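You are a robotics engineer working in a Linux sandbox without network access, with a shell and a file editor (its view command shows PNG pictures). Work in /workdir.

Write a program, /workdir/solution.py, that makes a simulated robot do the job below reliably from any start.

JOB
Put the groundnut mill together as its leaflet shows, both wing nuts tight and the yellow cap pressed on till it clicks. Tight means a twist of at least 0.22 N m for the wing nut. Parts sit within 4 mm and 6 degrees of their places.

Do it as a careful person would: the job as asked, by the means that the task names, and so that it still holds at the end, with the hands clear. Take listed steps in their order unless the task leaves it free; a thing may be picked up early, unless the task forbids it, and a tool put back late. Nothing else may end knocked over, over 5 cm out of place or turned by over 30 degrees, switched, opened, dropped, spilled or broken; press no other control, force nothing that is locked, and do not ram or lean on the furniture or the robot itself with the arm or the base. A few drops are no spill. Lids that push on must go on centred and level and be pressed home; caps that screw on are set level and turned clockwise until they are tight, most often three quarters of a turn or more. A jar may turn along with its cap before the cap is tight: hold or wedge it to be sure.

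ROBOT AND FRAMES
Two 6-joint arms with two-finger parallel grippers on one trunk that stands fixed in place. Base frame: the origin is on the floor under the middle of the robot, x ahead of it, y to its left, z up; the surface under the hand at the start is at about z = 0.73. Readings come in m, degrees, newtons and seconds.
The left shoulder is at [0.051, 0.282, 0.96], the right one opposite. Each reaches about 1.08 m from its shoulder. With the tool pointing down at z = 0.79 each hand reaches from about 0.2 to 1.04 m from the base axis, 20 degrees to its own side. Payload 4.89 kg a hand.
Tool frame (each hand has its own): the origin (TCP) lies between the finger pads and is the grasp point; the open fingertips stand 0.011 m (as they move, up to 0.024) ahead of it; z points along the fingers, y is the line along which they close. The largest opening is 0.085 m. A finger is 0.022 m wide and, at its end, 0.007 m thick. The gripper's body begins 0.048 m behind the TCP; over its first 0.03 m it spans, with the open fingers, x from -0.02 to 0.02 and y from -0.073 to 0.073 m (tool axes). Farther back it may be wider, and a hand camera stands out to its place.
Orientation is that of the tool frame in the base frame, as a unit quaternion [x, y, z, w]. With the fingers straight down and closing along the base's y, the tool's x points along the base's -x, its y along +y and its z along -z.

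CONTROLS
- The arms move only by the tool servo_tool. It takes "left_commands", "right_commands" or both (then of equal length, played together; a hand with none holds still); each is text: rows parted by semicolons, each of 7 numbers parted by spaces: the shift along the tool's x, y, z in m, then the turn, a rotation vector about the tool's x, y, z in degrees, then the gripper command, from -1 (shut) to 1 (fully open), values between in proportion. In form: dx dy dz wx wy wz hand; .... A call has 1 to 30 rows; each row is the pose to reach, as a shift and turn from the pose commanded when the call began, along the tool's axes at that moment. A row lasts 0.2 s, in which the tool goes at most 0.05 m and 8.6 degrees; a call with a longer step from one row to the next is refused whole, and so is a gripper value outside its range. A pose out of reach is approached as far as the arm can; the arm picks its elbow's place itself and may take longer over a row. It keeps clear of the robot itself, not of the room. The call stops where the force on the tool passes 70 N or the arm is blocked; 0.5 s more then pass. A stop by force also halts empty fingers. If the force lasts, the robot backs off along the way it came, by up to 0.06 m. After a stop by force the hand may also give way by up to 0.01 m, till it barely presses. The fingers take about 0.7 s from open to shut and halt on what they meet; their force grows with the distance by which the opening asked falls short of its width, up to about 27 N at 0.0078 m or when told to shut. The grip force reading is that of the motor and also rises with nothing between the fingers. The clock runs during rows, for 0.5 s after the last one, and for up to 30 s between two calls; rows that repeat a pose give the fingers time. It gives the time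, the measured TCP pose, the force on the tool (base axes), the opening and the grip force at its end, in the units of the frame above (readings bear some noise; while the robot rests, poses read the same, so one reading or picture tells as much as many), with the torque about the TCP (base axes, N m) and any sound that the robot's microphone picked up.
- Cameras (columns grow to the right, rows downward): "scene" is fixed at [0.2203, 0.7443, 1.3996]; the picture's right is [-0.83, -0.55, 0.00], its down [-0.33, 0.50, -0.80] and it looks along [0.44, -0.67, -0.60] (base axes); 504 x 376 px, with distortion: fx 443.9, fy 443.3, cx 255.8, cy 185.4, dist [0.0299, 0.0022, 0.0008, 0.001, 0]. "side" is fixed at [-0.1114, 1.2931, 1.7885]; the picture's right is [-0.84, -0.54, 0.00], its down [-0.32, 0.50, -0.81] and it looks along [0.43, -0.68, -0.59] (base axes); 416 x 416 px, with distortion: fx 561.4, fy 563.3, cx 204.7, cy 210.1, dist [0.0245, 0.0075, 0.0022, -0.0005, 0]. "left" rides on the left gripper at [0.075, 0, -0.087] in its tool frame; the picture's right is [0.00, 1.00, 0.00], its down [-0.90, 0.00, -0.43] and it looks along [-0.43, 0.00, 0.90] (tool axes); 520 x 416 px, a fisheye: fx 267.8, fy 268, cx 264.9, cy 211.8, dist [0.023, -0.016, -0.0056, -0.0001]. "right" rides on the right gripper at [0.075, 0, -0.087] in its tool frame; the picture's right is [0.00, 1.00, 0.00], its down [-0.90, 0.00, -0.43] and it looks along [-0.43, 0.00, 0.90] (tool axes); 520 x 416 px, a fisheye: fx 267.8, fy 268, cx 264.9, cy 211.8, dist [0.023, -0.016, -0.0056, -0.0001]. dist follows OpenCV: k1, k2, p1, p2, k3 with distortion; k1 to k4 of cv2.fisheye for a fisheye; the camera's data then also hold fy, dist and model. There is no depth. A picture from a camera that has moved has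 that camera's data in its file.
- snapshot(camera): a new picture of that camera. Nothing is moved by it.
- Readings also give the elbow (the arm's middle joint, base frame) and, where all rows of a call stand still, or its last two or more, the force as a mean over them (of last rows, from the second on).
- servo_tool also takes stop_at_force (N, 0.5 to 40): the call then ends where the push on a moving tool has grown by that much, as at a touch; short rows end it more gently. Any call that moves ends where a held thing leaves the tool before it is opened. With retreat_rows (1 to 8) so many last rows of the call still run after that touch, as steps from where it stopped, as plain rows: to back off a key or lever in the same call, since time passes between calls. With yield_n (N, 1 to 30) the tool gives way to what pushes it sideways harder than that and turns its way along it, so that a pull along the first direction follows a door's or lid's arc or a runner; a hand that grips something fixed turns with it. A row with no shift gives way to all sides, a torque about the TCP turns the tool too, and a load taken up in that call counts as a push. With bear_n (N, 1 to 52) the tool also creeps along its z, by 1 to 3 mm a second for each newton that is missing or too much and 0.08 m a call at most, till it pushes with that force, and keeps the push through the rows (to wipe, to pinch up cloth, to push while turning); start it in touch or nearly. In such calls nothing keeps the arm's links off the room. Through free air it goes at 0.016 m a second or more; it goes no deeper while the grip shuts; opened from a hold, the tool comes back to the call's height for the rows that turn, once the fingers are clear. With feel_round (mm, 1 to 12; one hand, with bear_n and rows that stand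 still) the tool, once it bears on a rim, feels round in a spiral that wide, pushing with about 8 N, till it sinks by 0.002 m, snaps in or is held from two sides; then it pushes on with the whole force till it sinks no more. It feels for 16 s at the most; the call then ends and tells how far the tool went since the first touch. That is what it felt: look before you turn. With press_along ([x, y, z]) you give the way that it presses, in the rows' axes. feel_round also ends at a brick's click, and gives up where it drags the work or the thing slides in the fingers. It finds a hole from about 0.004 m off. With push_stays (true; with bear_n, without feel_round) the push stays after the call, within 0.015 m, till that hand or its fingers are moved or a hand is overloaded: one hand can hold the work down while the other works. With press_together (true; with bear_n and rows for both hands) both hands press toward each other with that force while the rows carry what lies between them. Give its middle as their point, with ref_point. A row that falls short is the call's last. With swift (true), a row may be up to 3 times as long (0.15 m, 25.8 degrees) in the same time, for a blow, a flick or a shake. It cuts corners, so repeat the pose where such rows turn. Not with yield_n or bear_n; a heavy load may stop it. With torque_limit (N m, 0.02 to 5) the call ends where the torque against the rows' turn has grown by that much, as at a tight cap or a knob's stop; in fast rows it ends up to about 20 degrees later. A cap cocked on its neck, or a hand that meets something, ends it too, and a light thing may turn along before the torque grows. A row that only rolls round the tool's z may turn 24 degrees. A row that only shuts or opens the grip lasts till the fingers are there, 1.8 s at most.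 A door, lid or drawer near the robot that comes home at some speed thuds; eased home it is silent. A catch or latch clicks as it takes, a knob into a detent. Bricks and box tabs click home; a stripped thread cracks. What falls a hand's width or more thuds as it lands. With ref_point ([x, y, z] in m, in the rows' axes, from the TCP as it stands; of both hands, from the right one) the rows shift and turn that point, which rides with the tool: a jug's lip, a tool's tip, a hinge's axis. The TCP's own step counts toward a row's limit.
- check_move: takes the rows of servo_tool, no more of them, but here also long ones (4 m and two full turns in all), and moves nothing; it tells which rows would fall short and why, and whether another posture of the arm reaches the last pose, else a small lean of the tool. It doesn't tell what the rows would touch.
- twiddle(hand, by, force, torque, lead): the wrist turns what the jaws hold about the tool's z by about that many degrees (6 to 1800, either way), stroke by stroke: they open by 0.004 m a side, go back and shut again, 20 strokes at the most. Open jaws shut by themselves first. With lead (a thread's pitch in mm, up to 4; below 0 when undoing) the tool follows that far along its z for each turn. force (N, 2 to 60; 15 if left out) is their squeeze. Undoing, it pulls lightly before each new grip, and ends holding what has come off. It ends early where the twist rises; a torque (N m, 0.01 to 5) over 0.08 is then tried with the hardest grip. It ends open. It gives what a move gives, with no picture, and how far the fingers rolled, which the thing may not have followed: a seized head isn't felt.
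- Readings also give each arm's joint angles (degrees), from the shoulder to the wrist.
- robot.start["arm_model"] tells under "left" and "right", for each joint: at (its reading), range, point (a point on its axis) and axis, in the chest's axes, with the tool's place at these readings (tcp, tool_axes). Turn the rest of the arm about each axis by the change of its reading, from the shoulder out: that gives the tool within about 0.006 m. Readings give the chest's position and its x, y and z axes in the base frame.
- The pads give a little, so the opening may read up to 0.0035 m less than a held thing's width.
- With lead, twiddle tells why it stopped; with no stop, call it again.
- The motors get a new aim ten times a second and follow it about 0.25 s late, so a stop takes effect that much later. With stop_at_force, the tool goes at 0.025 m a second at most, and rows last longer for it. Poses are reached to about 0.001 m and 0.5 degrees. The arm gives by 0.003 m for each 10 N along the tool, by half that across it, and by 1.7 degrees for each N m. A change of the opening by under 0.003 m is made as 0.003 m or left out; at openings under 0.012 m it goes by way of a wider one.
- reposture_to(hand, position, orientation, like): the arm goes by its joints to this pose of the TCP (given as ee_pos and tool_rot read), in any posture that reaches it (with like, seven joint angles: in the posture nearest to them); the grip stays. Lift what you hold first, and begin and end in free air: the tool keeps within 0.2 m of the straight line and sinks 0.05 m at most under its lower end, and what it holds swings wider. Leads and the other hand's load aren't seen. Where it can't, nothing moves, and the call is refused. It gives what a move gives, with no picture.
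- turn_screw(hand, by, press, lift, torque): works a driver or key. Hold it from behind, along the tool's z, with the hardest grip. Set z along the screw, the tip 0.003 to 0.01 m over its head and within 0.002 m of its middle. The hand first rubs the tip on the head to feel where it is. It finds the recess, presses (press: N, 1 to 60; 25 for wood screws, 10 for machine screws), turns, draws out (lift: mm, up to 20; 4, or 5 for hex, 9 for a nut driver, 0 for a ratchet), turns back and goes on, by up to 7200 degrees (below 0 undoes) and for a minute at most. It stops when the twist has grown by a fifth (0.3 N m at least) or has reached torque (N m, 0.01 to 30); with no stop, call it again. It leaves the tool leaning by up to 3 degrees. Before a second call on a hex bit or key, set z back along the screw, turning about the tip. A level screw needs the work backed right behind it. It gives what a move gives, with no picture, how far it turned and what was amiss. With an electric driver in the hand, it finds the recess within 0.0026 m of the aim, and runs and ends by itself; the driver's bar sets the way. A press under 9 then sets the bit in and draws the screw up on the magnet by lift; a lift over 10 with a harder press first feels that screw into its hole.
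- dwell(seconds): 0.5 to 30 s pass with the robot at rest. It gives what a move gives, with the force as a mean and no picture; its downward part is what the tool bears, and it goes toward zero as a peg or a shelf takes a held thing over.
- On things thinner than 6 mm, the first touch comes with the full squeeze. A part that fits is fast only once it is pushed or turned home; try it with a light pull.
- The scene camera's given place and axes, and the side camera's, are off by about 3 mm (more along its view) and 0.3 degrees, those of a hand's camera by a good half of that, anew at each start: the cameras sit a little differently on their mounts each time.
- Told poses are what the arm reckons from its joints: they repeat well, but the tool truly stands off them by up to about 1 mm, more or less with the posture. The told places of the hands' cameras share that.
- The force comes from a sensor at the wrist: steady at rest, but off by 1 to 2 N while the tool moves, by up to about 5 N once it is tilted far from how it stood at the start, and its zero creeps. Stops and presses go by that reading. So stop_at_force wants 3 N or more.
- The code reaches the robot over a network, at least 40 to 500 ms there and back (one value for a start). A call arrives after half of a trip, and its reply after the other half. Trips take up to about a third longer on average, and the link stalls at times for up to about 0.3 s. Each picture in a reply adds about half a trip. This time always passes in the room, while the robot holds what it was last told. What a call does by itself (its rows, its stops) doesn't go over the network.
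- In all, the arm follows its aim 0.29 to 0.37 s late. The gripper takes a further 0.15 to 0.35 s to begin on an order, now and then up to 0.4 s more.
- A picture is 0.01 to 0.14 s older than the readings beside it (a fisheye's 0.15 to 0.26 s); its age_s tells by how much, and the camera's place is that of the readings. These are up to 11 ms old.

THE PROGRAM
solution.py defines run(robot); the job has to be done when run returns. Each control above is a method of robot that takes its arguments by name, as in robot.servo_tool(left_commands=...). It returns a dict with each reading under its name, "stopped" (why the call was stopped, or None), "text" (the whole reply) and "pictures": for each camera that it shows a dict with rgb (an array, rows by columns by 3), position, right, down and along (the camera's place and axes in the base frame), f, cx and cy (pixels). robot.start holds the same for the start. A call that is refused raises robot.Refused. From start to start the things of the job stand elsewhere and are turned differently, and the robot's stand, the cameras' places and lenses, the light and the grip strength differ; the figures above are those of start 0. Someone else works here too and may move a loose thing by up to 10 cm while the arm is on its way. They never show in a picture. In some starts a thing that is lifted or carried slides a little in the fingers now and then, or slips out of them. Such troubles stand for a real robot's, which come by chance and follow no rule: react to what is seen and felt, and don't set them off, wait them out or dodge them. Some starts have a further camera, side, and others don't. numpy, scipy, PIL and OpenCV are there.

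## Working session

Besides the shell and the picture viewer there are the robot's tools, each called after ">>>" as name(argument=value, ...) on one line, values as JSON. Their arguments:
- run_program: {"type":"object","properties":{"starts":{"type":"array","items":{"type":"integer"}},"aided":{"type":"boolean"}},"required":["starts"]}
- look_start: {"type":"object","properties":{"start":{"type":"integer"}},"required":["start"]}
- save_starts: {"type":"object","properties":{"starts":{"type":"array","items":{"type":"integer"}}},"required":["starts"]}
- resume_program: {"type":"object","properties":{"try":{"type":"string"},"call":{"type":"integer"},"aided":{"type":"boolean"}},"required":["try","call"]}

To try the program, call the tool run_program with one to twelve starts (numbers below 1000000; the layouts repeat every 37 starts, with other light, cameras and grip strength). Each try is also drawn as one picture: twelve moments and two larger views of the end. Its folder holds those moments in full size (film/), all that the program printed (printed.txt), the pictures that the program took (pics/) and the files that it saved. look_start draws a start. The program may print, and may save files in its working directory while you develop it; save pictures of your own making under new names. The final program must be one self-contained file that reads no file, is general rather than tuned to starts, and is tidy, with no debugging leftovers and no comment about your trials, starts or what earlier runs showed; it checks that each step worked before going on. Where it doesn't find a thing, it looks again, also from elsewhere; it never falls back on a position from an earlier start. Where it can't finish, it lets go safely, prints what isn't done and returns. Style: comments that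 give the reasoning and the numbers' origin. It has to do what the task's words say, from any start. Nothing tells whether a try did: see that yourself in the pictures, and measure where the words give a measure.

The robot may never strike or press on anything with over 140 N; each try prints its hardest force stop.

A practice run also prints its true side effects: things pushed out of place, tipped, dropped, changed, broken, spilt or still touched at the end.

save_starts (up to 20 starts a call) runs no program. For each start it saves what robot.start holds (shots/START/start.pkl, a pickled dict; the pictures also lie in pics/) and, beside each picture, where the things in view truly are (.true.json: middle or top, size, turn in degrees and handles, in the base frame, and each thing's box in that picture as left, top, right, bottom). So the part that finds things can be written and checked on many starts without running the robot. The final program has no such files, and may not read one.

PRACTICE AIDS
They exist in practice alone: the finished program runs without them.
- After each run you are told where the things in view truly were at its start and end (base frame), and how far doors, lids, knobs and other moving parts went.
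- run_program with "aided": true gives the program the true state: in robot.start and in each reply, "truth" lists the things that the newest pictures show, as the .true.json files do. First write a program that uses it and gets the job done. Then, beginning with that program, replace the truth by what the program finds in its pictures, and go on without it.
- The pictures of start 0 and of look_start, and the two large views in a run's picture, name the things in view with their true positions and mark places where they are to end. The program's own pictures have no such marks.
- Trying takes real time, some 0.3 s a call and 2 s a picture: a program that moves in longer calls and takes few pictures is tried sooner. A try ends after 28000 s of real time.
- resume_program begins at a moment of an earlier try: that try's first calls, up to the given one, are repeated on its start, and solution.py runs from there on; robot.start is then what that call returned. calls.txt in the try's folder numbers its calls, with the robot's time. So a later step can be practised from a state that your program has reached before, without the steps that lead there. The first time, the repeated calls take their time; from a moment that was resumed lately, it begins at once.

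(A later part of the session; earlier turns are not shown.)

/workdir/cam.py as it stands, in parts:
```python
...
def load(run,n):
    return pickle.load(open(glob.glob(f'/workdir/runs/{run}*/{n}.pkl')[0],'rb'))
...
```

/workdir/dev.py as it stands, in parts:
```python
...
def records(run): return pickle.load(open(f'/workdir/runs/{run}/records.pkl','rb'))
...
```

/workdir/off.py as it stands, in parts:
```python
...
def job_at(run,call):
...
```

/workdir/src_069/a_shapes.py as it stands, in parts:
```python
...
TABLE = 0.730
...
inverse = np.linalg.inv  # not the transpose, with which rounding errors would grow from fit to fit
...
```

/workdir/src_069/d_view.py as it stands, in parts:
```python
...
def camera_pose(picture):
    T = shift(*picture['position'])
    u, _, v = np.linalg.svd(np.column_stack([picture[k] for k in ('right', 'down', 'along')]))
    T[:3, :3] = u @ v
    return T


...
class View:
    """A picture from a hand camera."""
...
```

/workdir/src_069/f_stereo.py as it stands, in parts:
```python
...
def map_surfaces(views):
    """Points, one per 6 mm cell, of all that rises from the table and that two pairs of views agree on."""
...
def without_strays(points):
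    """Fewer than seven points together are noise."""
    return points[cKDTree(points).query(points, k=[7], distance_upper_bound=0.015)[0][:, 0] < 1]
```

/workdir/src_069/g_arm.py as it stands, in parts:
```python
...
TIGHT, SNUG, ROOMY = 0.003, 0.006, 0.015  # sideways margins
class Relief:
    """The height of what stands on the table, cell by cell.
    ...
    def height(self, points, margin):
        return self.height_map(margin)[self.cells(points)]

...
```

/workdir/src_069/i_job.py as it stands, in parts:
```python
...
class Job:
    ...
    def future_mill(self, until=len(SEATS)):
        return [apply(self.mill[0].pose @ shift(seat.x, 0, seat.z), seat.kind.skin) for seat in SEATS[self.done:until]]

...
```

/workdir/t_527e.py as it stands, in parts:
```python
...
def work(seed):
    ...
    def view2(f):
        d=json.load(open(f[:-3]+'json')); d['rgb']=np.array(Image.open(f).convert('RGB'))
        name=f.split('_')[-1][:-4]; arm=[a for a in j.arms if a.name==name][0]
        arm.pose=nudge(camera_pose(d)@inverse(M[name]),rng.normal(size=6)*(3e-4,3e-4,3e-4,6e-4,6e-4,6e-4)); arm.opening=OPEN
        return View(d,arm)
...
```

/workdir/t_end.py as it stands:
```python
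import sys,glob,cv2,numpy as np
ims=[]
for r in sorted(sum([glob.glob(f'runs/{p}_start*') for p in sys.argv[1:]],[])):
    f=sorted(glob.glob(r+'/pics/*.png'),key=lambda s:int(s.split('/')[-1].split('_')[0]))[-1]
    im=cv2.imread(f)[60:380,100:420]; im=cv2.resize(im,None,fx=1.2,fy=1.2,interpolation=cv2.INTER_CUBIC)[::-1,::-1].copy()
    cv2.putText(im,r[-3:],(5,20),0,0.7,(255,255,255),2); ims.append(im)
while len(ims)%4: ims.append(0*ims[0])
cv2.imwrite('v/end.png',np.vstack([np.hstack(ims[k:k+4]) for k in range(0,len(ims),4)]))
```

```bash
cd /workdir && python3 - <<'EOF'
from dev import *
D=[]
for n in range(1,25):
    d=pickle.load(open('/workdir/runs/072_start527/v%03d.pkl'%n,'rb')); T=inverse(d['pose']@d['mount'])@camera_pose(d['pic'])
    D.append(np.r_[T[:3,3]*1000,Rotation.from_matrix(T[:3,:3]).as_rotvec(degrees=True)])
D=np.array(D); print(np.c_[D[::2],D[1::2]-D[::2]].round(2))
EOF
sed -i 's/(3e-4,3e-4,3e-4,6e-4,6e-4,6e-4)/(4e-4,4e-4,3e-4,1.4e-3,1.4e-3,7e-4)/' t_527e.py; timeout 550 python3 t_527e.py | grep -v "^ \["
```

```text
[[-0.3  -0.22  0.    0.01  0.01  0.03  0.1   0.31  0.04  0.01 -0.02 -0.02]
 [-0.04  0.19  0.09  0.08  0.02 -0.01  0.21 -0.43  0.16 -0.12 -0.03  0.04]
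 [-0.7  -0.43 -0.11  0.15 -0.1   0.    0.12  0.07  0.04 -0.02 -0.02  0.01]
 [-0.4  -1.13 -0.32  0.24 -0.02  0.05 -0.41  0.35 -0.39 -0.    0.05 -0.06]
 [ 0.21  0.2   0.25  0.11  0.05  0.11 -0.25 -0.14  0.11 -0.11 -0.08 -0.11]
 [ 0.36 -1.13 -0.24  0.04  0.16  0.08 -0.04  0.97 -0.26  0.14 -0.07 -0.  ]
 [ 0.07  0.22 -0.22  0.08  0.    0.05 -0.24 -0.44  0.34 -0.09  0.04 -0.05]
 [ 0.23  0.17 -0.36  0.03 -0.13 -0.07  0.25 -0.31  0.35  0.03 -0.02 -0.01]
 [ 0.17  0.39 -0.17  0.13 -0.07  0.01  0.   -0.23 -0.08 -0.09  0.02 -0.03]
 [ 0.92  0.54  0.21  0.18 -0.11 -0.07 -0.13  0.24  0.07 -0.04 -0.02 -0.03]
 [-0.29  0.73 -0.1   0.14  0.06  0.04 -0.24 -0.05  0.09  0.01  0.02 -0.06]
 [-0.16  1.44  0.49  0.22 -0.01  0.   -0.08 -0.05 -0.35  0.05  0.11 -0.05]]
own left cost 0.7/0.7 tilt 0->0 roll 113->95 w 0.032 goal [0.8098 0.1093 0.8909] lean 0
0: 16 odd [] ghosts 0 []
0: 16 odd [('bush', array([0.6631, 0.1497, 0.747 ]))] ghosts 0 []
1: 16 odd [('spacer', array([ 0.6707, -0.0978,  0.7739]))] ghosts 2 [[0.5524 0.0393 0.745 ]
1: 16 odd [('bush', array([0.6623, 0.1491, 0.7479]))] ghosts 0 []
2: 16 odd [] ghosts 0 []
2: 16 odd [('bush', array([0.6625, 0.1501, 0.7456]))] ghosts 0 []
3: 16 odd [] ghosts 0 []
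3: 16 odd [('bush', array([0.6627, 0.1488, 0.7468]))] ghosts 7 [[0.5504 0.045  0.7475]
4: 16 odd [] ghosts 8 [[0.5354 0.1975 0.7478]
4: 16 odd [('bush', array([0.6617, 0.1493, 0.7465]))] ghosts 7 [[0.5554 0.0674 0.7501]
5: 16 odd [] ghosts 0 []
5: 16 odd [('bush', array([0.6619, 0.1493, 0.7468]))] ghosts 11 [[ 0.5392 -0.0355  0.745 ]
6: 16 odd [] ghosts 0 []
6: 16 odd [('bush', array([0.6622, 0.1499, 0.7478]))] ghosts 0 []
7: 16 odd [] ghosts 0 []
7: 16 odd [('bush', array([0.6628, 0.1497, 0.7458]))] ghosts 0 []
```

```bash
cd /workdir && sed -n 1,130p src/d_view.py; cat > t_gh.py <<'EOF'
from off import *
import multiprocessing as mp, os
def work(run):
    S=pickle.load(open(f'runs/{run}/states.pkl','rb')); j0=job_at(run,0); j=job_at(run,sorted(S)[1])
    if not j.mill: return run,None
    ids=[r for r in records(run) if r['tag']=='survey'][0]['views']; res=[]
    for own in (0,1):
        V=[]
        for n in ids:
            d=pickle.load(open(f'runs/{run}/v%03d.pkl'%n,'rb')); pic=d['pic']; pic['rgb']=cv2.imdecode(pic['rgb'],1)
            arm=copy.copy([a for a in j.arms if a.name==d['arm']][0]); arm.opening=d['opening']
            arm.pose=camera_pose(pic)@inverse([a for a in j0.arms if a.name==d['arm']][0].mount) if own else d['pose']
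            V.append(View(pic,arm))
        s=without_strays(map_surfaces(V)); total=len(s)
        near=Relief(*[p.skin for p in j.parts],*j.future_mill()).height(s,ROOMY)
        s=without_strays(s[(near<TABLE+0.001)|(s[:,2]>near+0.03)])
        inside=j.area.find_simplex(s[:,:2])>=0
        res.append((total,int(inside.sum()),int((inside&(s[:,2]<TABLE+0.025)).sum()),int((s[:,2]>TABLE+0.08).sum())))
    return run,res
runs=sorted(os.path.basename(r) for p in sys.argv[1:] for r in glob.glob(f'/workdir/runs/{p}*'))
with mp.Pool(2) as P:
    for s in P.imap(work,runs): print(*s,flush=True)
EOF
timeout 560 python3 t_gh.py 064 066 068 063
```

```text
# --------------------------------------------------------------------------------------- pictures

class Part:
    """A shape at a pose."""

    def __init__(self, kind, pose):
        self.kind, self.pose = kind, pose
        self.studied = False  # seen from close by

    @property
    def middle(self):
        return apply(self.pose, (self.kind.low + self.kind.high) / 2)

    @property
    def skin(self):
        return apply(self.pose, self.kind.skin)

    def distance(self, points):
        return self.kind.distance(apply(inverse(self.pose), points))

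    def hides(self, points, eye):
        back = inverse(self.pose)
        return self.kind.hides(apply(back, points), apply(back, eye))


def camera_pose(picture):
    T = shift(*picture['position'])
    u, _, v = np.linalg.svd(np.column_stack([picture[k] for k in ('right', 'down', 'along')]))
    T[:3, :3] = u @ v
    return T


def sample(image, pixels):
    """The image's values at pixels (an array of rows by columns by 2); 0 outside it."""
    return cv2.remap(image, pixels.astype(np.float32), None, cv2.INTER_LINEAR)


COLOURS = ('dark', 'steel', 'dark in shade', 'steel in shade', 'red', 'blue', 'yellow')


class View:
    """A picture from a hand camera."""

    def __init__(self, picture, arm):
        self.arm = arm
        self.focal, self.centre = np.array([picture['f'], picture['fy']]), np.array([picture['cx'], picture['cy']])
        self.bend = np.r_[picture['dist'][3::-1], 1]
        self.hand = Part(gripper(arm.opening), arm.pose)
        self.rgb = cv2.GaussianBlur(picture['rgb'].astype(np.float32), (0, 0), 0.6)

    @property
    def pose(self):
        """Taken from the tool's reading, not the picture's own: then what that reading is off by cancels in a grip."""
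        return self.hand.pose @ self.arm.mount

    @property
    def eye(self):
        return self.pose[:3, 3]

    def project(self, points):
        p = apply(inverse(self.pose), points)
        r = length(p[..., :2]) + 1e-12
        angle = np.minimum(np.arctan2(r, p[..., 2]), 1.4)
        return self.centre + self.focal * p[..., :2] * (angle * np.polyval(self.bend, angle ** 2) / r)[..., None]

    def shows(self, pixels):
        """The fisheye's picture is a circle of about 1.04 rad, cut by the sensor's sides."""
        size = np.array(self.rgb.shape[1::-1])
        return (length((pixels - self.centre) / self.focal) < 1.0) & np.all((pixels > 4) & (pixels < size - 5), axis=-1)

    def unscreened(self):
        """1 at the pixels that show the room, 0 at the fingers and outside the lens's circle."""
        rows, columns = self.rgb.shape[:2]
        pixels = np.stack(np.meshgrid(np.arange(2, columns, 4), np.arange(2, rows, 4)), -1)
        angles = (pixels - self.centre) / self.focal
        rays = np.dstack([angles * np.sinc(length(angles) / np.pi)[..., None], np.cos(length(angles))])
        screened = self.hand.hides(apply(self.pose, 0.25 * rays.reshape(-1, 3)), self.eye).reshape(rays.shape[:2])
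        free = ndimage.binary_erosion(~screened, iterations=2, border_value=1) & self.shows(pixels)
        return cv2.resize(free.astype(np.float32), (columns, rows), interpolation=cv2.INTER_NEAREST)

    def colours(self):
        """How well each pixel matches each of COLOURS (0 to 255), and last whether it shows the room.

        Light and colour cast change, so colours are taken relative to the table's wood in the same picture.
        """
        table = self.project(grid((0.58, -0.1, TABLE), (0.92, 0.45, TABLE), 0.006)[:, :, 0])
        seen = sample(self.unscreened, table) > 0.5
        if seen.sum() > 300:
            self.arm.wood = np.median(sample(self.rgb, table)[seen], axis=0)
        r, g, b = np.moveaxis(np.log((self.rgb + 8) / (self.arm.wood + 8)), -1, 0)
        light, cool = (r + g + b) / 3, b - r

        def ramp(value, zero, one):
            return np.clip((value - zero) / (one - zero), 0, 1)

        # Each ramp spans the gap between the wood and the parts of that colour. Wood in deep shade can pass for
        # dark or steel, so these have a second ramp, further out.
        blue = ramp(cool, 0.7, 1.0)
        match = {'red': ramp(r - g, 0.2, 0.4), 'blue': blue,
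                 'yellow': ramp(g - b - np.maximum(r - g, 0) / 2, 0.12, 0.3),
                 'dark': ramp(cool - 0.6 * light, 0.25, 0.5) * ramp(light, 0.15, -0.1) * ramp(cool, -0.08, 0.12) * (1 - blue),
                 'steel': ramp(cool, 0.12, 0.28) * ramp(light, -0.7, -0.4) * (1 - blue)}
        match['dark in shade'] = match['dark'] * ramp(cool - 0.6 * light, 0.5, 0.8)
        match['steel in shade'] = match['steel'] * ramp(cool, 0.27, 0.42)
        return np.dstack([np.rint(255 * m * self.unscreened).astype(np.uint8) for m in (*map(match.get, COLOURS), 1)])

    def colours_at(self, points):
        return sample(self.colours, self.project(points)) / np.float32(255)

    def screen(self, part):
        """From now on the view tells nothing about what lies behind the part."""
        cv2.fillConvexPoly(self.unscreened, cv2.convexHull(self.project(part.skin).astype(np.int32)), 0)
        self.colours[self.unscreened == 0] = 0


STEP = 0.5  # px between the samples across an edge
CLEAR_EDGE = 8.0  # grey levels per px: well over wood grain and noise, well under a part's outline
SEEN = 0.2  # least share of a part's edges that the pictures show where the part really is


def share(matches):
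    """Like their mean, but a few prove little."""
    return np.sum(matches) / (len(matches) + 8)


class Edges:
063_start474 [(21710, 106, 80, 4982), (21904, 18, 18, 5392)]
063_start479 [(18812, 27, 23, 3144), (19063, 48, 45, 3348)]
063_start481 [(19265, 0, 0, 4167), (18960, 7, 7, 4175)]
063_start482 [(20775, 0, 0, 4316), (19934, 0, 0, 4138)]
063_start483 [(20023, 8, 7, 4643), (18368, 0, 0, 4519)]
063_start484 [(20084, 12, 12, 4691), (19658, 0, 0, 4645)]
063_start485 [(19947, 0, 0, 3403), (18195, 0, 0, 3220)]
063_start486 [(19517, 10, 10, 3367), (19892, 29, 22, 3456)]multiprocessing.pool.RemoteTraceback: 
"""
Traceback (most recent call last):
  File "/workdir/t_gh.py", line 4, in work
    S=pickle.load(open(f'runs/{run}/states.pkl','rb')); j0=job_at(run,0); j=job_at(run,sorted(S)[1])
                                                           ~~~~~~^^^^^^^
  File "/workdir/off.py", line 4, in job_at
    S=pickle.load(open(f'/workdir/runs/{run}/states.pkl','rb'))[call]
      ~~~~~~~~~~~~~~~~~~~~~~~~~~~~~~~~~~~~~~~~~~~~~~~~~~~~~~~~~^^^^^^
KeyError: 0
"""

The above exception was the direct cause of the following exception:

Traceback (most recent call last):
  File "/workdir/t_gh.py", line 22, in <module>
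    for s in P.imap(work,runs): print(*s,flush=True)
             ~~~~~~^^^^^^^^^^^
KeyError: 0
```

```bash
cd /workdir && timeout 570 python3 t_gh.py 066 068
```

```text
066_start500 [(19149, 37, 10, 5066), (18959, 33, 11, 4795)]
066_start501 [(17772, 18, 1, 2683), (17832, 0, 0, 3113)]
066_start502 [(19685, 27, 13, 3848), (19355, 17, 7, 3946)]
066_start503 [(20727, 7, 7, 5443), (18578, 9, 0, 5178)]
066_start504 [(17427, 0, 0, 2926), (18143, 13, 0, 3233)]
066_start505 [(19690, 6, 6, 5704), (19501, 1, 1, 5692)]
066_start506 [(19638, 42, 20, 3444), (17934, 12, 0, 3692)]
066_start507 [(20803, 71, 44, 3510), (18755, 7, 1, 3237)]
068_start508 [(19876, 20, 7, 4541), (20093, 11, 2, 4346)]
068_start509 [(18559, 0, 0, 4246), (18890, 20, 12, 4472)]
068_start510 [(19748, 0, 0, 4484), (18961, 0, 0, 4432)]
068_start511 [(21015, 2, 2, 5125), (20362, 1, 1, 5022)]
068_start512 [(21601, 9, 9, 4341), (19437, 0, 0, 4201)]
068_start513 [(18135, 12, 12, 4946), (17509, 0, 0, 4994)]
068_start514 [(20077, 12, 4, 4097), (18994, 4, 4, 4045)]
068_start515 [(18790, 21, 19, 3251), (19046, 5, 4, 3227)]
```

```bash
cd /workdir && cmp solution.py solution_final_070.py && echo "final in place"
```

```text
final in place
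```

>>> run_program(starts=[532,533,534,535,536,537,538,539])

```text
start 532: the program ran to its end; ended at 1716 s after 705 calls; force stops 0; side effects: none; picture: runs/073_start532/film.png
truly, at the start (base frame, m): mill base middle [0.835, 0.013, 0.823], turned -86.0 degrees; paste pan middle [0.899, 0.213, 0.747], turned -110.0 degrees; spindle bush middle [0.555, 0.15, 0.748], turned 102.0 degrees; mill spindle middle [0.862, -0.184, 0.843], turned -100.0 degrees; grinding burr middle [0.589, 0.231, 0.737], turned -137.0 degrees; feed worm middle [0.773, 0.304, 0.75], turned -131.0 degrees; post spacer middle [0.601, 0.068, 0.774], turned 176.0 degrees; post spacer middle [0.804, 0.135, 0.762], turned 16.0 degrees; post spacer middle [0.68, 0.065, 0.774], turned 130.0 degrees; post spacer middle [0.614, -0.245, 0.762], turned 103.0 degrees; grinding plate middle [0.685, 0.025, 0.736], turned -90.0 degrees; mill hopper middle [0.696, 0.216, 0.76], turned -92.0 degrees; mill bridge middle [0.605, 0.023, 0.736], turned -93.0 degrees; mill crank middle [0.703, -0.118, 0.759], turned -4.0 degrees; wing nut middle [0.957, 0.084, 0.739], turned 113.0 degrees; wing nut middle [0.595, -0.145, 0.739], turned -180.0 degrees
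truly, at the end (base frame, m): mill base middle [0.835, 0.014, 0.823], turned -86.0 degrees; paste pan middle [0.835, 0.014, 0.761], turned -121.0 degrees; spindle bush middle [0.836, 0.014, 0.767], turned 91.0 degrees; mill spindle middle [0.835, 0.014, 0.852], turned -86.0 degrees; grinding burr middle [0.836, 0.013, 0.798], turned -143.0 degrees; feed worm middle [0.836, 0.013, 0.826], turned -143.0 degrees; post spacer middle [0.841, -0.055, 0.776], turned -178.0 degrees; post spacer middle [0.831, 0.081, 0.853], turned 20.0 degrees; post spacer middle [0.83, 0.081, 0.776], turned 147.0 degrees; post spacer middle [0.84, -0.054, 0.853], turned 122.0 degrees; grinding plate middle [0.836, 0.014, 0.814], turned -86.0 degrees; mill hopper middle [0.836, 0.014, 0.841], turned -104.0 degrees; mill bridge middle [0.836, 0.013, 0.891], turned -86.0 degrees; mill crank middle [0.832, 0.056, 0.952], turned 94.0 degrees; wing nut middle [0.83, 0.081, 0.906], turned 90.0 degrees; wing nut middle [0.841, -0.054, 0.906], turned 158.0 degrees
Trying again: the burr is not where it was.
The mill is together.

start 533: the program ran to its end; ended at 1663 s after 671 calls; force stops 0; side effects: none; picture: runs/073_start533/film.png
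truly, at the start (base frame, m): mill base middle [0.765, 0.125, 0.823], turned -90.0 degrees; paste pan middle [0.807, 0.292, 0.747], turned 2.0 degrees; spindle bush middle [0.566, 0.35, 0.748], turned 30.0 degrees; mill spindle middle [0.806, -0.087, 0.843], turned -90.0 degrees; grinding burr middle [0.517, 0.429, 0.737], turned -72.0 degrees; feed worm middle [0.502, 0.242, 0.75], turned -63.0 degrees; post spacer middle [0.711, 0.007, 0.739], turned -120.0 degrees; post spacer middle [0.543, 0.062, 0.762], turned 86.0 degrees; post spacer middle [0.622, 0.112, 0.774], turned 120.0 degrees; post spacer middle [0.713, -0.067, 0.762], turned 111.0 degrees; grinding plate middle [0.647, 0.124, 0.736], turned -87.0 degrees; mill hopper middle [0.659, 0.291, 0.76], turned -82.0 degrees; mill bridge middle [0.528, 0.115, 0.736], turned -95.0 degrees; mill crank middle [0.499, -0.048, 0.759], turned -97.0 degrees; wing nut middle [0.899, 0.07, 0.739], turned 82.0 degrees; wing nut middle [0.673, -0.005, 0.739], turned 145.0 degrees
truly, at the end (base frame, m): mill base middle [0.765, 0.125, 0.823], turned -90.0 degrees; paste pan middle [0.765, 0.125, 0.761], turned -14.0 degrees; spindle bush middle [0.765, 0.125, 0.767], turned 34.0 degrees; mill spindle middle [0.764, 0.125, 0.852], turned -91.0 degrees; grinding burr middle [0.764, 0.125, 0.799], turned -91.0 degrees; feed worm middle [0.764, 0.125, 0.826], turned -91.0 degrees; post spacer middle [0.765, 0.057, 0.853], turned 26.0 degrees; post spacer middle [0.765, 0.193, 0.776], turned 107.0 degrees; post spacer middle [0.765, 0.057, 0.776], turned 116.0 degrees; post spacer middle [0.765, 0.193, 0.853], turned 125.0 degrees; grinding plate middle [0.765, 0.125, 0.814], turned -90.0 degrees; mill hopper middle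 [0.765, 0.125, 0.841], turned -95.0 degrees; mill bridge middle [0.765, 0.125, 0.891], turned -90.0 degrees; mill crank middle [0.764, 0.081, 0.952], turned -91.0 degrees; wing nut middle [0.765, 0.193, 0.906], turned 54.0 degrees; wing nut middle [0.765, 0.057, 0.906], turned 121.0 degrees
Trying again: the bush slipped out of the fingers.
The mill is together.

start 534: the program ran to its end; ended at 2077 s after 889 calls; force stops 0; side effects: none; picture: runs/073_start534/film.png
truly, at the start (base frame, m): mill base middle [0.848, 0.042, 0.823], turned -82.0 degrees; paste pan middle [0.911, 0.308, 0.747], turned 0.0 degrees; spindle bush middle [0.926, 0.212, 0.748], turned 11.0 degrees; mill spindle middle [0.843, -0.146, 0.843], turned -93.0 degrees; grinding burr middle [0.589, 0.258, 0.737], turned -121.0 degrees; feed worm middle [0.782, 0.208, 0.75], turned 99.0 degrees; post spacer middle [0.549, 0.051, 0.762], turned -87.0 degrees; post spacer middle [0.849, 0.187, 0.762], turned -93.0 degrees; post spacer middle [0.819, -0.248, 0.739], turned 28.0 degrees; post spacer middle [0.719, 0.066, 0.774], turned -98.0 degrees; grinding plate middle [0.699, 0.076, 0.736], turned -98.0 degrees; mill hopper middle [0.745, 0.325, 0.76], turned 149.0 degrees; mill bridge middle [0.603, 0.054, 0.736], turned -93.0 degrees; mill crank middle [0.599, -0.16, 0.759], turned 63.0 degrees; wing nut middle [0.71, 0.203, 0.739], turned 24.0 degrees; wing nut middle [0.692, -0.081, 0.739], turned 42.0 degrees
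truly, at the end (base frame, m): mill base middle [0.848, 0.042, 0.823], turned -82.0 degrees; paste pan middle [0.848, 0.042, 0.761], turned -22.0 degrees; spindle bush middle [0.848, 0.042, 0.767], turned 3.0 degrees; mill spindle middle [0.848, 0.042, 0.852], turned -84.0 degrees; grinding burr middle [0.848, 0.042, 0.799], turned -144.0 degrees; feed worm middle [0.848, 0.042, 0.826], turned 96.0 degrees; post spacer middle [0.839, 0.11, 0.776], turned -114.0 degrees; post spacer middle [0.857, -0.025, 0.853], turned -91.0 degrees; post spacer middle [0.839, 0.11, 0.853], turned 125.0 degrees; post spacer middle [0.858, -0.025, 0.776], turned -102.0 degrees; grinding plate middle [0.848, 0.042, 0.814], turned -82.0 degrees; mill hopper middle [0.848, 0.041, 0.841], turned 36.0 degrees; mill bridge middle [0.848, 0.042, 0.891], turned -82.0 degrees; mill crank middle [0.843, 0.085, 0.952], turned 96.0 degrees; wing nut middle [0.839, 0.109, 0.906], turned -9.0 degrees; wing nut middle [0.857, -0.025, 0.906], turned 7.0 degrees
Trying again: the spacer slipped out of the fingers.
Trying again: the plate slipped out of the fingers.
Trying again: the wing nut slipped out of the fingers.
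The mill is together.

start 535: the program ran to its end; ended at 1564 s after 650 calls; force stops 0; side effects: none; picture: runs/073_start535/film.png
truly, at the start (base frame, m): mill base middle [0.765, 0.225, 0.823], turned -90.0 degrees; paste pan middle [0.861, 0.453, 0.747], turned -112.0 degrees; spindle bush middle [0.891, 0.29, 0.748], turned 180.0 degrees; mill spindle middle [0.764, 0.021, 0.843], turned -98.0 degrees; grinding burr middle [0.552, 0.481, 0.737], turned 33.0 degrees; feed worm middle [0.637, 0.465, 0.75], turned -43.0 degrees; post spacer middle [0.638, 0.247, 0.774], turned 14.0 degrees; post spacer middle [0.594, 0.146, 0.762], turned -165.0 degrees; post spacer middle [0.551, 0.002, 0.762], turned 102.0 degrees; post spacer middle [0.885, 0.202, 0.762], turned -130.0 degrees; grinding plate middle [0.647, 0.222, 0.736], turned -96.0 degrees; mill hopper middle [0.727, 0.397, 0.76], turned -1.0 degrees; mill bridge middle [0.523, 0.128, 0.736], turned -70.0 degrees; mill crank middle [0.612, 0.059, 0.759], turned -71.0 degrees; wing nut middle [0.861, 0.153, 0.739], turned 31.0 degrees; wing nut middle [0.501, -0.012, 0.739], turned 129.0 degrees
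truly, at the end (base frame, m): mill base middle [0.765, 0.225, 0.823], turned -90.0 degrees; paste pan middle [0.765, 0.225, 0.761], turned -127.0 degrees; spindle bush middle [0.765, 0.224, 0.767], turned 168.0 degrees; mill spindle middle [0.765, 0.224, 0.852], turned -90.0 degrees; grinding burr middle [0.765, 0.224, 0.799], turned 30.0 degrees; feed worm middle [0.765, 0.224, 0.826], turned -96.0 degrees; post spacer middle [0.765, 0.157, 0.776], turned 12.0 degrees; post spacer middle [0.765, 0.292, 0.776], turned -152.0 degrees; post spacer middle [0.765, 0.293, 0.853], turned 132.0 degrees; post spacer middle [0.765, 0.157, 0.853], turned -146.0 degrees; grinding plate middle [0.765, 0.225, 0.814], turned -90.0 degrees; mill hopper middle [0.764, 0.225, 0.841], turned -16.0 degrees; mill bridge middle [0.765, 0.225, 0.891], turned -90.0 degrees; mill crank middle [0.765, 0.181, 0.952], turned -90.0 degrees; wing nut middle [0.765, 0.293, 0.906], turned 14.0 degrees; wing nut middle [0.765, 0.157, 0.906], turned 115.0 degrees
Trying again: the bush is not where it was.
The mill is together.

start 536: the program ran to its end; ended at 1457 s after 641 calls; force stops 0; side effects: none; picture: runs/073_start536/film.png
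truly, at the start (base frame, m): mill base middle [0.715, 0.175, 0.823], turned -90.0 degrees; paste pan middle [0.792, 0.383, 0.747], turned -46.0 degrees; spindle bush middle [0.673, 0.335, 0.748], turned 76.0 degrees; mill spindle middle [0.718, -0.039, 0.843], turned -99.0 degrees; grinding burr middle [0.604, 0.315, 0.737], turned -103.0 degrees; feed worm middle [0.532, 0.263, 0.75], turned -111.0 degrees; post spacer middle [0.514, -0.005, 0.762], turned -145.0 degrees; post spacer middle [0.755, 0.03, 0.762], turned -49.0 degrees; post spacer middle [0.475, 0.008, 0.739], turned -84.0 degrees; post spacer middle [0.628, 0.14, 0.762], turned 59.0 degrees; grinding plate middle [0.539, 0.132, 0.736], turned 84.0 degrees; mill hopper middle [0.627, 0.442, 0.76], turned -180.0 degrees; mill bridge middle [0.463, 0.153, 0.736], turned -91.0 degrees; mill crank middle [0.571, -0.04, 0.759], turned -96.0 degrees; wing nut middle [0.806, 0.267, 0.739], turned -66.0 degrees; wing nut middle [0.837, 0.162, 0.739], turned -114.0 degrees
truly, at the end (base frame, m): mill base middle [0.715, 0.175, 0.823], turned -90.0 degrees; paste pan middle [0.715, 0.175, 0.761], turned -61.0 degrees; spindle bush middle [0.715, 0.175, 0.767], turned 63.0 degrees; mill spindle middle [0.715, 0.174, 0.852], turned -91.0 degrees; grinding burr middle [0.715, 0.175, 0.799], turned -91.0 degrees; feed worm middle [0.715, 0.174, 0.826], turned -91.0 degrees; post spacer middle [0.715, 0.106, 0.776], turned -102.0 degrees; post spacer middle [0.715, 0.243, 0.853], turned -34.0 degrees; post spacer middle [0.715, 0.243, 0.776], turned -94.0 degrees; post spacer middle [0.715, 0.107, 0.853], turned 88.0 degrees; grinding plate middle [0.715, 0.175, 0.814], turned 90.0 degrees; mill hopper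 middle [0.715, 0.175, 0.841], turned 150.0 degrees; mill bridge middle [0.715, 0.175, 0.891], turned -90.0 degrees; mill crank middle [0.714, 0.131, 0.952], turned -91.0 degrees; wing nut middle [0.715, 0.243, 0.906], turned -94.0 degrees; wing nut middle [0.715, 0.107, 0.906], turned -143.0 degrees
Trying again: the burr is not where it was.
The mill is together.

start 537: the program ran to its end; ended at 1709 s after 676 calls; force stops 0; side effects: none; picture: runs/073_start537/film.png
truly, at the start (base frame, m): mill base middle [0.758, 0.133, 0.823], turned -97.0 degrees; paste pan middle [0.825, 0.319, 0.747], turned -12.0 degrees; spindle bush middle [0.877, 0.053, 0.748], turned -151.0 degrees; mill spindle middle [0.806, -0.144, 0.843], turned -86.0 degrees; grinding burr middle [0.554, 0.326, 0.737], turned -9.0 degrees; feed worm middle [0.813, -0.016, 0.75], turned -35.0 degrees; post spacer middle [0.518, 0.027, 0.762], turned -74.0 degrees; post spacer middle [0.902, -0.188, 0.762], turned 151.0 degrees; post spacer middle [0.725, -0.158, 0.762], turned 90.0 degrees; post spacer middle [0.653, -0.216, 0.762], turned 27.0 degrees; grinding plate middle [0.625, 0.082, 0.736], turned -94.0 degrees; mill hopper middle [0.656, 0.302, 0.76], turned -79.0 degrees; mill bridge middle [0.533, 0.137, 0.736], turned 86.0 degrees; mill crank middle [0.663, -0.076, 0.759], turned -67.0 degrees; wing nut middle [0.551, -0.058, 0.739], turned 5.0 degrees; wing nut middle [0.571, -0.113, 0.739], turned 171.0 degrees
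truly, at the end (base frame, m): mill base middle [0.757, 0.133, 0.823], turned -97.0 degrees; paste pan middle [0.758, 0.133, 0.761], turned -19.0 degrees; spindle bush middle [0.757, 0.133, 0.767], turned -143.0 degrees; mill spindle middle [0.757, 0.133, 0.852], turned -96.0 degrees; grinding burr middle [0.757, 0.133, 0.799], turned -34.0 degrees; feed worm middle [0.757, 0.133, 0.826], turned -35.0 degrees; post spacer middle [0.749, 0.066, 0.776], turned -40.0 degrees; post spacer middle [0.765, 0.201, 0.853], turned 174.0 degrees; post spacer middle [0.766, 0.201, 0.776], turned 112.0 degrees; post spacer middle [0.749, 0.065, 0.853], turned 50.0 degrees; grinding plate middle [0.758, 0.133, 0.814], turned -97.0 degrees; mill hopper middle [0.757, 0.133, 0.841], turned -85.0 degrees; mill bridge middle [0.758, 0.133, 0.891], turned 83.0 degrees; mill crank middle [0.753, 0.09, 0.952], turned -96.0 degrees; wing nut middle [0.765, 0.201, 0.906], turned -9.0 degrees; wing nut middle [0.749, 0.066, 0.906], turned 160.0 degrees
Trying again: the wing nut slipped out of the fingers.
The mill is together.

start 538: the program ran to its end; ended at 1605 s after 674 calls; force stops 0; side effects: none; picture: runs/073_start538/film.png
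truly, at the start (base frame, m): mill base middle [0.855, 0.052, 0.823], turned -97.0 degrees; paste pan middle [0.943, 0.249, 0.747], turned 94.0 degrees; spindle bush middle [0.84, 0.213, 0.748], turned -125.0 degrees; mill spindle middle [0.883, -0.134, 0.843], turned -95.0 degrees; grinding burr middle [0.621, 0.214, 0.737], turned 121.0 degrees; feed worm middle [0.747, -0.047, 0.75], turned -58.0 degrees; post spacer middle [0.706, 0.087, 0.774], turned 126.0 degrees; post spacer middle [0.895, -0.09, 0.774], turned -27.0 degrees; post spacer middle [1.007, 0.023, 0.762], turned 54.0 degrees; post spacer middle [0.754, -0.099, 0.762], turned 2.0 degrees; grinding plate middle [0.732, 0.075, 0.736], turned -88.0 degrees; mill hopper middle [0.743, 0.337, 0.76], turned 12.0 degrees; mill bridge middle [0.638, 0.024, 0.736], turned 72.0 degrees; mill crank middle [0.705, -0.122, 0.759], turned -90.0 degrees; wing nut middle [0.636, -0.154, 0.739], turned 179.0 degrees; wing nut middle [0.758, -0.154, 0.739], turned -2.0 degrees
truly, at the end (base frame, m): mill base middle [0.855, 0.052, 0.823], turned -97.0 degrees; paste pan middle [0.855, 0.052, 0.761], turned 88.0 degrees; spindle bush middle [0.854, 0.052, 0.767], turned -129.0 degrees; mill spindle middle [0.854, 0.052, 0.852], turned -97.0 degrees; grinding burr middle [0.854, 0.052, 0.799], turned 83.0 degrees; feed worm middle [0.854, 0.051, 0.826], turned -97.0 degrees; post spacer middle [0.847, -0.015, 0.776], turned 128.0 degrees; post spacer middle [0.847, -0.015, 0.853], turned -19.0 degrees; post spacer middle [0.863, 0.12, 0.853], turned 12.0 degrees; post spacer middle [0.863, 0.12, 0.776], turned 16.0 degrees; grinding plate middle [0.854, 0.052, 0.814], turned -97.0 degrees; mill hopper middle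 [0.854, 0.052, 0.841], turned -9.0 degrees; mill bridge middle [0.855, 0.052, 0.891], turned 83.0 degrees; mill crank middle [0.849, 0.009, 0.952], turned -96.0 degrees; wing nut middle [0.846, -0.015, 0.906], turned 155.0 degrees; wing nut middle [0.863, 0.12, 0.906], turned -39.0 degrees
The mill is together.

start 539: the program ran to its end; ended at 1609 s after 669 calls; force stops 0; side effects: none; picture: runs/073_start539/film.png
truly, at the start (base frame, m): mill base middle [0.804, 0.101, 0.823], turned -94.0 degrees; paste pan middle [1.004, 0.301, 0.747], turned -93.0 degrees; spindle bush middle [0.959, 0.131, 0.748], turned 75.0 degrees; mill spindle middle [0.861, -0.115, 0.843], turned -76.0 degrees; grinding burr middle [0.611, 0.321, 0.737], turned -156.0 degrees; feed worm middle [0.88, 0.366, 0.75], turned 1.0 degrees; post spacer middle [0.914, 0.216, 0.762], turned -148.0 degrees; post spacer middle [0.846, -0.212, 0.762], turned 32.0 degrees; post spacer middle [0.946, 0.023, 0.762], turned -101.0 degrees; post spacer middle [0.674, -0.003, 0.762], turned 114.0 degrees; grinding plate middle [0.679, 0.089, 0.736], turned -90.0 degrees; mill hopper middle [0.766, 0.27, 0.76], turned -73.0 degrees; mill bridge middle [0.609, 0.062, 0.736], turned -90.0 degrees; mill crank middle [0.668, -0.167, 0.759], turned -109.0 degrees; wing nut middle [0.626, 0.222, 0.739], turned -27.0 degrees; wing nut middle [0.659, -0.056, 0.739], turned 39.0 degrees
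truly, at the end (base frame, m): mill base middle [0.803, 0.101, 0.823], turned -94.0 degrees; paste pan middle [0.803, 0.1, 0.761], turned -109.0 degrees; spindle bush middle [0.803, 0.101, 0.767], turned 71.0 degrees; mill spindle middle [0.803, 0.1, 0.852], turned -34.0 degrees; grinding burr middle [0.803, 0.1, 0.799], turned 147.0 degrees; feed worm middle [0.803, 0.1, 0.826], turned -33.0 degrees; post spacer middle [0.809, 0.168, 0.776], turned -159.0 degrees; post spacer middle [0.798, 0.033, 0.853], turned 38.0 degrees; post spacer middle [0.809, 0.169, 0.853], turned -140.0 degrees; post spacer middle [0.798, 0.033, 0.776], turned 138.0 degrees; grinding plate middle [0.804, 0.101, 0.814], turned -95.0 degrees; mill hopper middle [0.803, 0.1, 0.841], turned -80.0 degrees; mill bridge middle [0.803, 0.101, 0.891], turned -95.0 degrees; mill crank middle [0.8, 0.057, 0.952], turned -94.0 degrees; wing nut middle [0.809, 0.169, 0.906], turned -64.0 degrees; wing nut middle [0.798, 0.033, 0.906], turned 25.0 degrees
Trying again: the crank slipped out of the fingers.
The mill is together.
```

```bash
cd /workdir && cmp solution.py solution_final_070.py && cmp solution.py runs/073_start539/solution.py && echo "final in place" && python3 t_end.py 073
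```

```text
final in place
```

View /workdir/v/end.png

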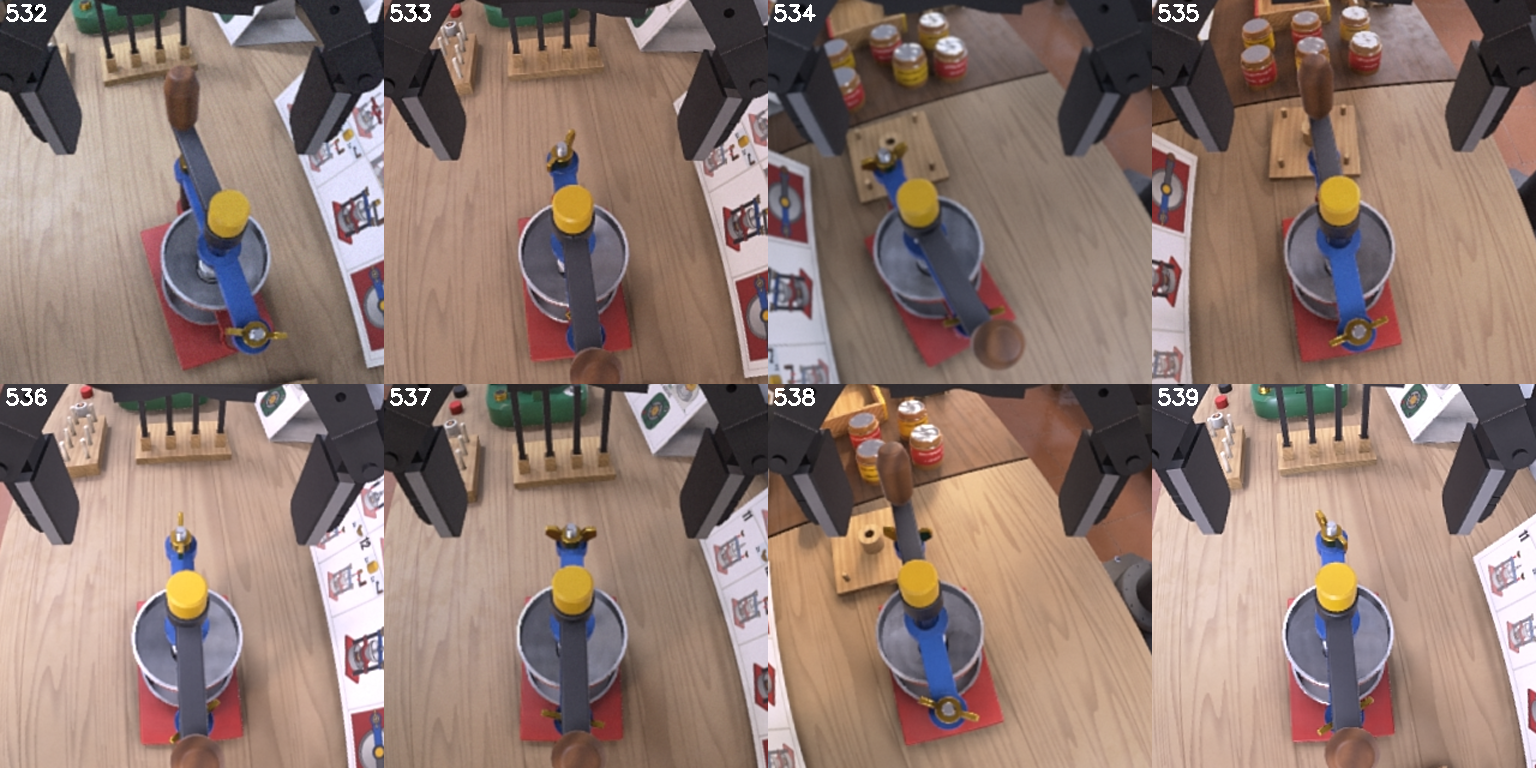

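>>> run_program(starts=[540,541,542,543])

```text
start 540: the program ran to its end; ended at 1344 s after 592 calls; force stops 0; side effects: none; picture: runs/074_start540/film.png
truly, at the start (base frame, m): mill base middle [0.758, 0.067, 0.823], turned 89.0 degrees; paste pan middle [0.776, 0.351, 0.747], turned 93.0 degrees; spindle bush middle [0.84, 0.243, 0.748], turned 70.0 degrees; mill spindle middle [0.801, -0.119, 0.843], turned -94.0 degrees; grinding burr middle [0.529, 0.332, 0.737], turned -8.0 degrees; feed worm middle [0.586, 0.166, 0.75], turned -14.0 degrees; post spacer middle [0.725, -0.133, 0.762], turned -83.0 degrees; post spacer middle [0.506, -0.048, 0.762], turned 6.0 degrees; post spacer middle [0.604, -0.213, 0.762], turned 148.0 degrees; post spacer middle [0.721, -0.211, 0.762], turned -80.0 degrees; grinding plate middle [0.602, 0.044, 0.736], turned -79.0 degrees; mill hopper middle [0.65, 0.303, 0.76], turned 107.0 degrees; mill bridge middle [0.474, 0.201, 0.736], turned 84.0 degrees; mill crank middle [0.588, -0.119, 0.759], turned -96.0 degrees; wing nut middle [0.53, -0.146, 0.739], turned -100.0 degrees; wing nut middle [0.85, 0.025, 0.739], turned 118.0 degrees
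truly, at the end (base frame, m): mill base middle [0.757, 0.067, 0.823], turned 89.0 degrees; paste pan middle [0.757, 0.068, 0.761], turned 78.0 degrees; spindle bush middle [0.757, 0.067, 0.767], turned 63.0 degrees; mill spindle middle [0.757, 0.067, 0.852], turned -91.0 degrees; grinding burr middle [0.757, 0.067, 0.799], turned -34.0 degrees; feed worm middle [0.757, 0.067, 0.826], turned -32.0 degrees; post spacer middle [0.757, -0.001, 0.853], turned -69.0 degrees; post spacer middle [0.758, 0.135, 0.776], turned 51.0 degrees; post spacer middle [0.756, -0.001, 0.776], turned -180.0 degrees; post spacer middle [0.759, 0.135, 0.853], turned -51.0 degrees; grinding plate middle [0.758, 0.067, 0.814], turned -91.0 degrees; mill hopper middle [0.757, 0.068, 0.841], turned 90.0 degrees; mill bridge middle [0.757, 0.068, 0.891], turned 89.0 degrees; mill crank middle [0.756, 0.024, 0.952], turned -91.0 degrees; wing nut middle [0.756, -0.001, 0.906], turned -104.0 degrees; wing nut middle [0.758, 0.135, 0.906], turned 76.0 degrees
The mill is together.

start 541: the program ran to its end; ended at 1608 s after 671 calls; force stops 0; side effects: none; picture: runs/074_start541/film.png
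truly, at the start (base frame, m): mill base middle [0.807, 0.18, 0.823], turned -90.0 degrees; paste pan middle [0.906, 0.414, 0.747], turned -13.0 degrees; spindle bush middle [0.904, 0.309, 0.748], turned 74.0 degrees; mill spindle middle [0.838, -0.031, 0.843], turned -94.0 degrees; grinding burr middle [0.58, 0.381, 0.737], turned -123.0 degrees; feed worm middle [0.722, 0.534, 0.75], turned 96.0 degrees; post spacer middle [0.625, 0.287, 0.762], turned 50.0 degrees; post spacer middle [0.957, -0.108, 0.762], turned -134.0 degrees; post spacer middle [0.661, 0.032, 0.762], turned 168.0 degrees; post spacer middle [0.941, 0.154, 0.762], turned 53.0 degrees; grinding plate middle [0.667, 0.235, 0.736], turned -92.0 degrees; mill hopper middle [0.735, 0.414, 0.76], turned -33.0 degrees; mill bridge middle [0.6, 0.175, 0.736], turned -90.0 degrees; mill crank middle [0.684, -0.056, 0.759], turned 171.0 degrees; wing nut middle [0.915, 0.235, 0.739], turned -31.0 degrees; wing nut middle [0.856, 0.065, 0.739], turned -171.0 degrees
truly, at the end (base frame, m): mill base middle [0.807, 0.18, 0.823], turned -90.0 degrees; paste pan middle [0.806, 0.179, 0.761], turned -28.0 degrees; spindle bush middle [0.807, 0.18, 0.767], turned 59.0 degrees; mill spindle middle [0.807, 0.18, 0.852], turned -89.0 degrees; grinding burr middle [0.807, 0.18, 0.799], turned -147.0 degrees; feed worm middle [0.807, 0.18, 0.826], turned 91.0 degrees; post spacer middle [0.806, 0.112, 0.776], turned 26.0 degrees; post spacer middle [0.807, 0.248, 0.853], turned -97.0 degrees; post spacer middle [0.806, 0.112, 0.853], turned -178.0 degrees; post spacer middle [0.807, 0.248, 0.776], turned 42.0 degrees; grinding plate middle [0.807, 0.18, 0.814], turned -90.0 degrees; mill hopper middle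 [0.807, 0.18, 0.841], turned -46.0 degrees; mill bridge middle [0.807, 0.18, 0.891], turned -90.0 degrees; mill crank middle [0.807, 0.136, 0.952], turned -89.0 degrees; wing nut middle [0.806, 0.112, 0.906], turned -76.0 degrees; wing nut middle [0.807, 0.248, 0.906], turned 167.0 degrees
Trying again: the plate is not where it was.
The mill is together.

start 542: the program ran to its end; ended at 1460 s after 605 calls; force stops 0; side effects: none; picture: runs/074_start542/film.png
truly, at the start (base frame, m): mill base middle [0.742, 0.065, 0.823], turned -86.0 degrees; paste pan middle [0.804, 0.248, 0.747], turned -150.0 degrees; spindle bush middle [0.477, 0.378, 0.748], turned 99.0 degrees; mill spindle middle [0.744, -0.123, 0.843], turned -90.0 degrees; grinding burr middle [0.519, 0.285, 0.737], turned -60.0 degrees; feed worm middle [0.624, 0.226, 0.75], turned -139.0 degrees; post spacer middle [0.668, 0.224, 0.762], turned 172.0 degrees; post spacer middle [0.71, -0.065, 0.774], turned 82.0 degrees; post spacer middle [0.627, 0.017, 0.774], turned 98.0 degrees; post spacer middle [0.596, -0.192, 0.762], turned 39.0 degrees; grinding plate middle [0.619, 0.085, 0.736], turned -87.0 degrees; mill hopper middle [0.652, 0.337, 0.76], turned -90.0 degrees; mill bridge middle [0.535, 0.056, 0.736], turned -99.0 degrees; mill crank middle [0.524, -0.118, 0.759], turned -60.0 degrees; wing nut middle [0.859, 0.053, 0.739], turned -76.0 degrees; wing nut middle [0.906, -0.159, 0.739], turned 149.0 degrees
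truly, at the end (base frame, m): mill base middle [0.742, 0.065, 0.823], turned -86.0 degrees; paste pan middle [0.742, 0.065, 0.761], turned -161.0 degrees; spindle bush middle [0.742, 0.065, 0.767], turned 76.0 degrees; mill spindle middle [0.742, 0.065, 0.852], turned -85.0 degrees; grinding burr middle [0.741, 0.064, 0.799], turned -85.0 degrees; feed worm middle [0.742, 0.065, 0.826], turned -145.0 degrees; post spacer middle [0.737, 0.132, 0.853], turned 161.0 degrees; post spacer middle [0.747, -0.003, 0.853], turned 87.0 degrees; post spacer middle [0.747, -0.003, 0.776], turned 114.0 degrees; post spacer middle [0.737, 0.132, 0.776], turned 81.0 degrees; grinding plate middle [0.742, 0.065, 0.814], turned -86.0 degrees; mill hopper middle [0.742, 0.065, 0.841], turned -113.0 degrees; mill bridge middle [0.742, 0.065, 0.891], turned -86.0 degrees; mill crank middle [0.745, 0.021, 0.952], turned -85.0 degrees; wing nut middle [0.747, -0.003, 0.906], turned -114.0 degrees; wing nut middle [0.737, 0.133, 0.906], turned 123.0 degrees
The mill is together.

start 543: the program ran to its end; ended at 1578 s after 686 calls; force stops 0; side effects: none; picture: runs/074_start543/film.png
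truly, at the start (base frame, m): mill base middle [0.817, 0.064, 0.823], turned -87.0 degrees; paste pan middle [0.879, 0.336, 0.747], turned -82.0 degrees; spindle bush middle [0.714, 0.204, 0.748], turned -77.0 degrees; mill spindle middle [0.838, -0.122, 0.843], turned -75.0 degrees; grinding burr middle [0.89, 0.214, 0.737], turned -164.0 degrees; feed worm middle [0.662, 0.206, 0.75], turned 94.0 degrees; post spacer middle [0.654, -0.034, 0.762], turned -110.0 degrees; post spacer middle [0.973, -0.077, 0.762], turned -78.0 degrees; post spacer middle [0.727, 0.144, 0.739], turned 128.0 degrees; post spacer middle [0.972, 0.061, 0.762], turned 165.0 degrees; grinding plate middle [0.682, 0.079, 0.736], turned -84.0 degrees; mill hopper middle [0.653, 0.306, 0.76], turned 146.0 degrees; mill bridge middle [0.597, 0.085, 0.736], turned -86.0 degrees; mill crank middle [0.712, -0.108, 0.759], turned -91.0 degrees; wing nut middle [0.921, 0.104, 0.739], turned 56.0 degrees; wing nut middle [0.582, -0.06, 0.739], turned -176.0 degrees
truly, at the end (base frame, m): mill base middle [0.817, 0.064, 0.823], turned -87.0 degrees; paste pan middle [0.817, 0.065, 0.761], turned -94.0 degrees; spindle bush middle [0.817, 0.063, 0.767], turned -93.0 degrees; mill spindle middle [0.817, 0.063, 0.852], turned -26.0 degrees; grinding burr middle [0.817, 0.063, 0.799], turned 156.0 degrees; feed worm middle [0.817, 0.063, 0.826], turned 88.0 degrees; post spacer middle [0.814, 0.131, 0.776], turned -90.0 degrees; post spacer middle [0.82, -0.004, 0.853], turned -78.0 degrees; post spacer middle [0.82, -0.004, 0.776], turned -101.0 degrees; post spacer middle [0.814, 0.131, 0.853], turned 168.0 degrees; grinding plate middle [0.817, 0.063, 0.814], turned -87.0 degrees; mill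 hopper middle [0.816, 0.064, 0.841], turned 125.0 degrees; mill bridge middle [0.817, 0.063, 0.891], turned -87.0 degrees; mill crank middle [0.819, 0.019, 0.952], turned -86.0 degrees; wing nut middle [0.813, 0.132, 0.906], turned 40.0 degrees; wing nut middle [0.82, -0.004, 0.906], turned 152.0 degrees
Trying again: the worm is not where it was.
The mill is together.
```

```bash
cd /workdir && python3 t_end.py 074 && cmp solution.py solution_final_070.py && cmp solution.py runs/074_start543/solution.py && echo "final in place"; grep -c -E "dbg|truth|pickle|open\(" solution.py; cat runs/07[0134]_start*/printed.txt | sort | uniq -c | sort -rn; echo "tries with slips: $(grep -l slipped runs/07[0134]_start*/printed.txt | wc -l)"; echo "slips: $(cat runs/07[0134]_start*/printed.txt | grep -c slipped)"; echo "tries with a part not where it was: $(grep -l 'not where' runs/07[0134]_start*/printed.txt | wc -l)"
```

```text
final in place
0
     28 The mill is together.
      3 Trying again: the wing nut slipped out of the fingers.
      2 Trying again: the wing nut is not where it was.
      2 Trying again: the spacer slipped out of the fingers.
      2 Trying again: the pan is not where it was.
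      2 Trying again: the bush slipped out of the fingers.
      2 Trying again: the bush is not where it was.
      2 Trying again: the burr is not where it was.
      2 Trying again: the bridge is not where it was.
      1 Trying again: there is no way to put the bridge in.
      1 Trying again: the worm is not where it was.
      1 Trying again: the plate slipped out of the fingers.
      1 Trying again: the plate is not where it was.
      1 Trying again: the fingers came down on something at the bridge.
      1 Trying again: the crank slipped out of the fingers.
      1 Trying again: the cap slipped out of the fingers.
      1 Trying again: the bridge slipped out of the fingers.
tries with slips: 8
slips: 11
tries with a part not where it was: 12
```

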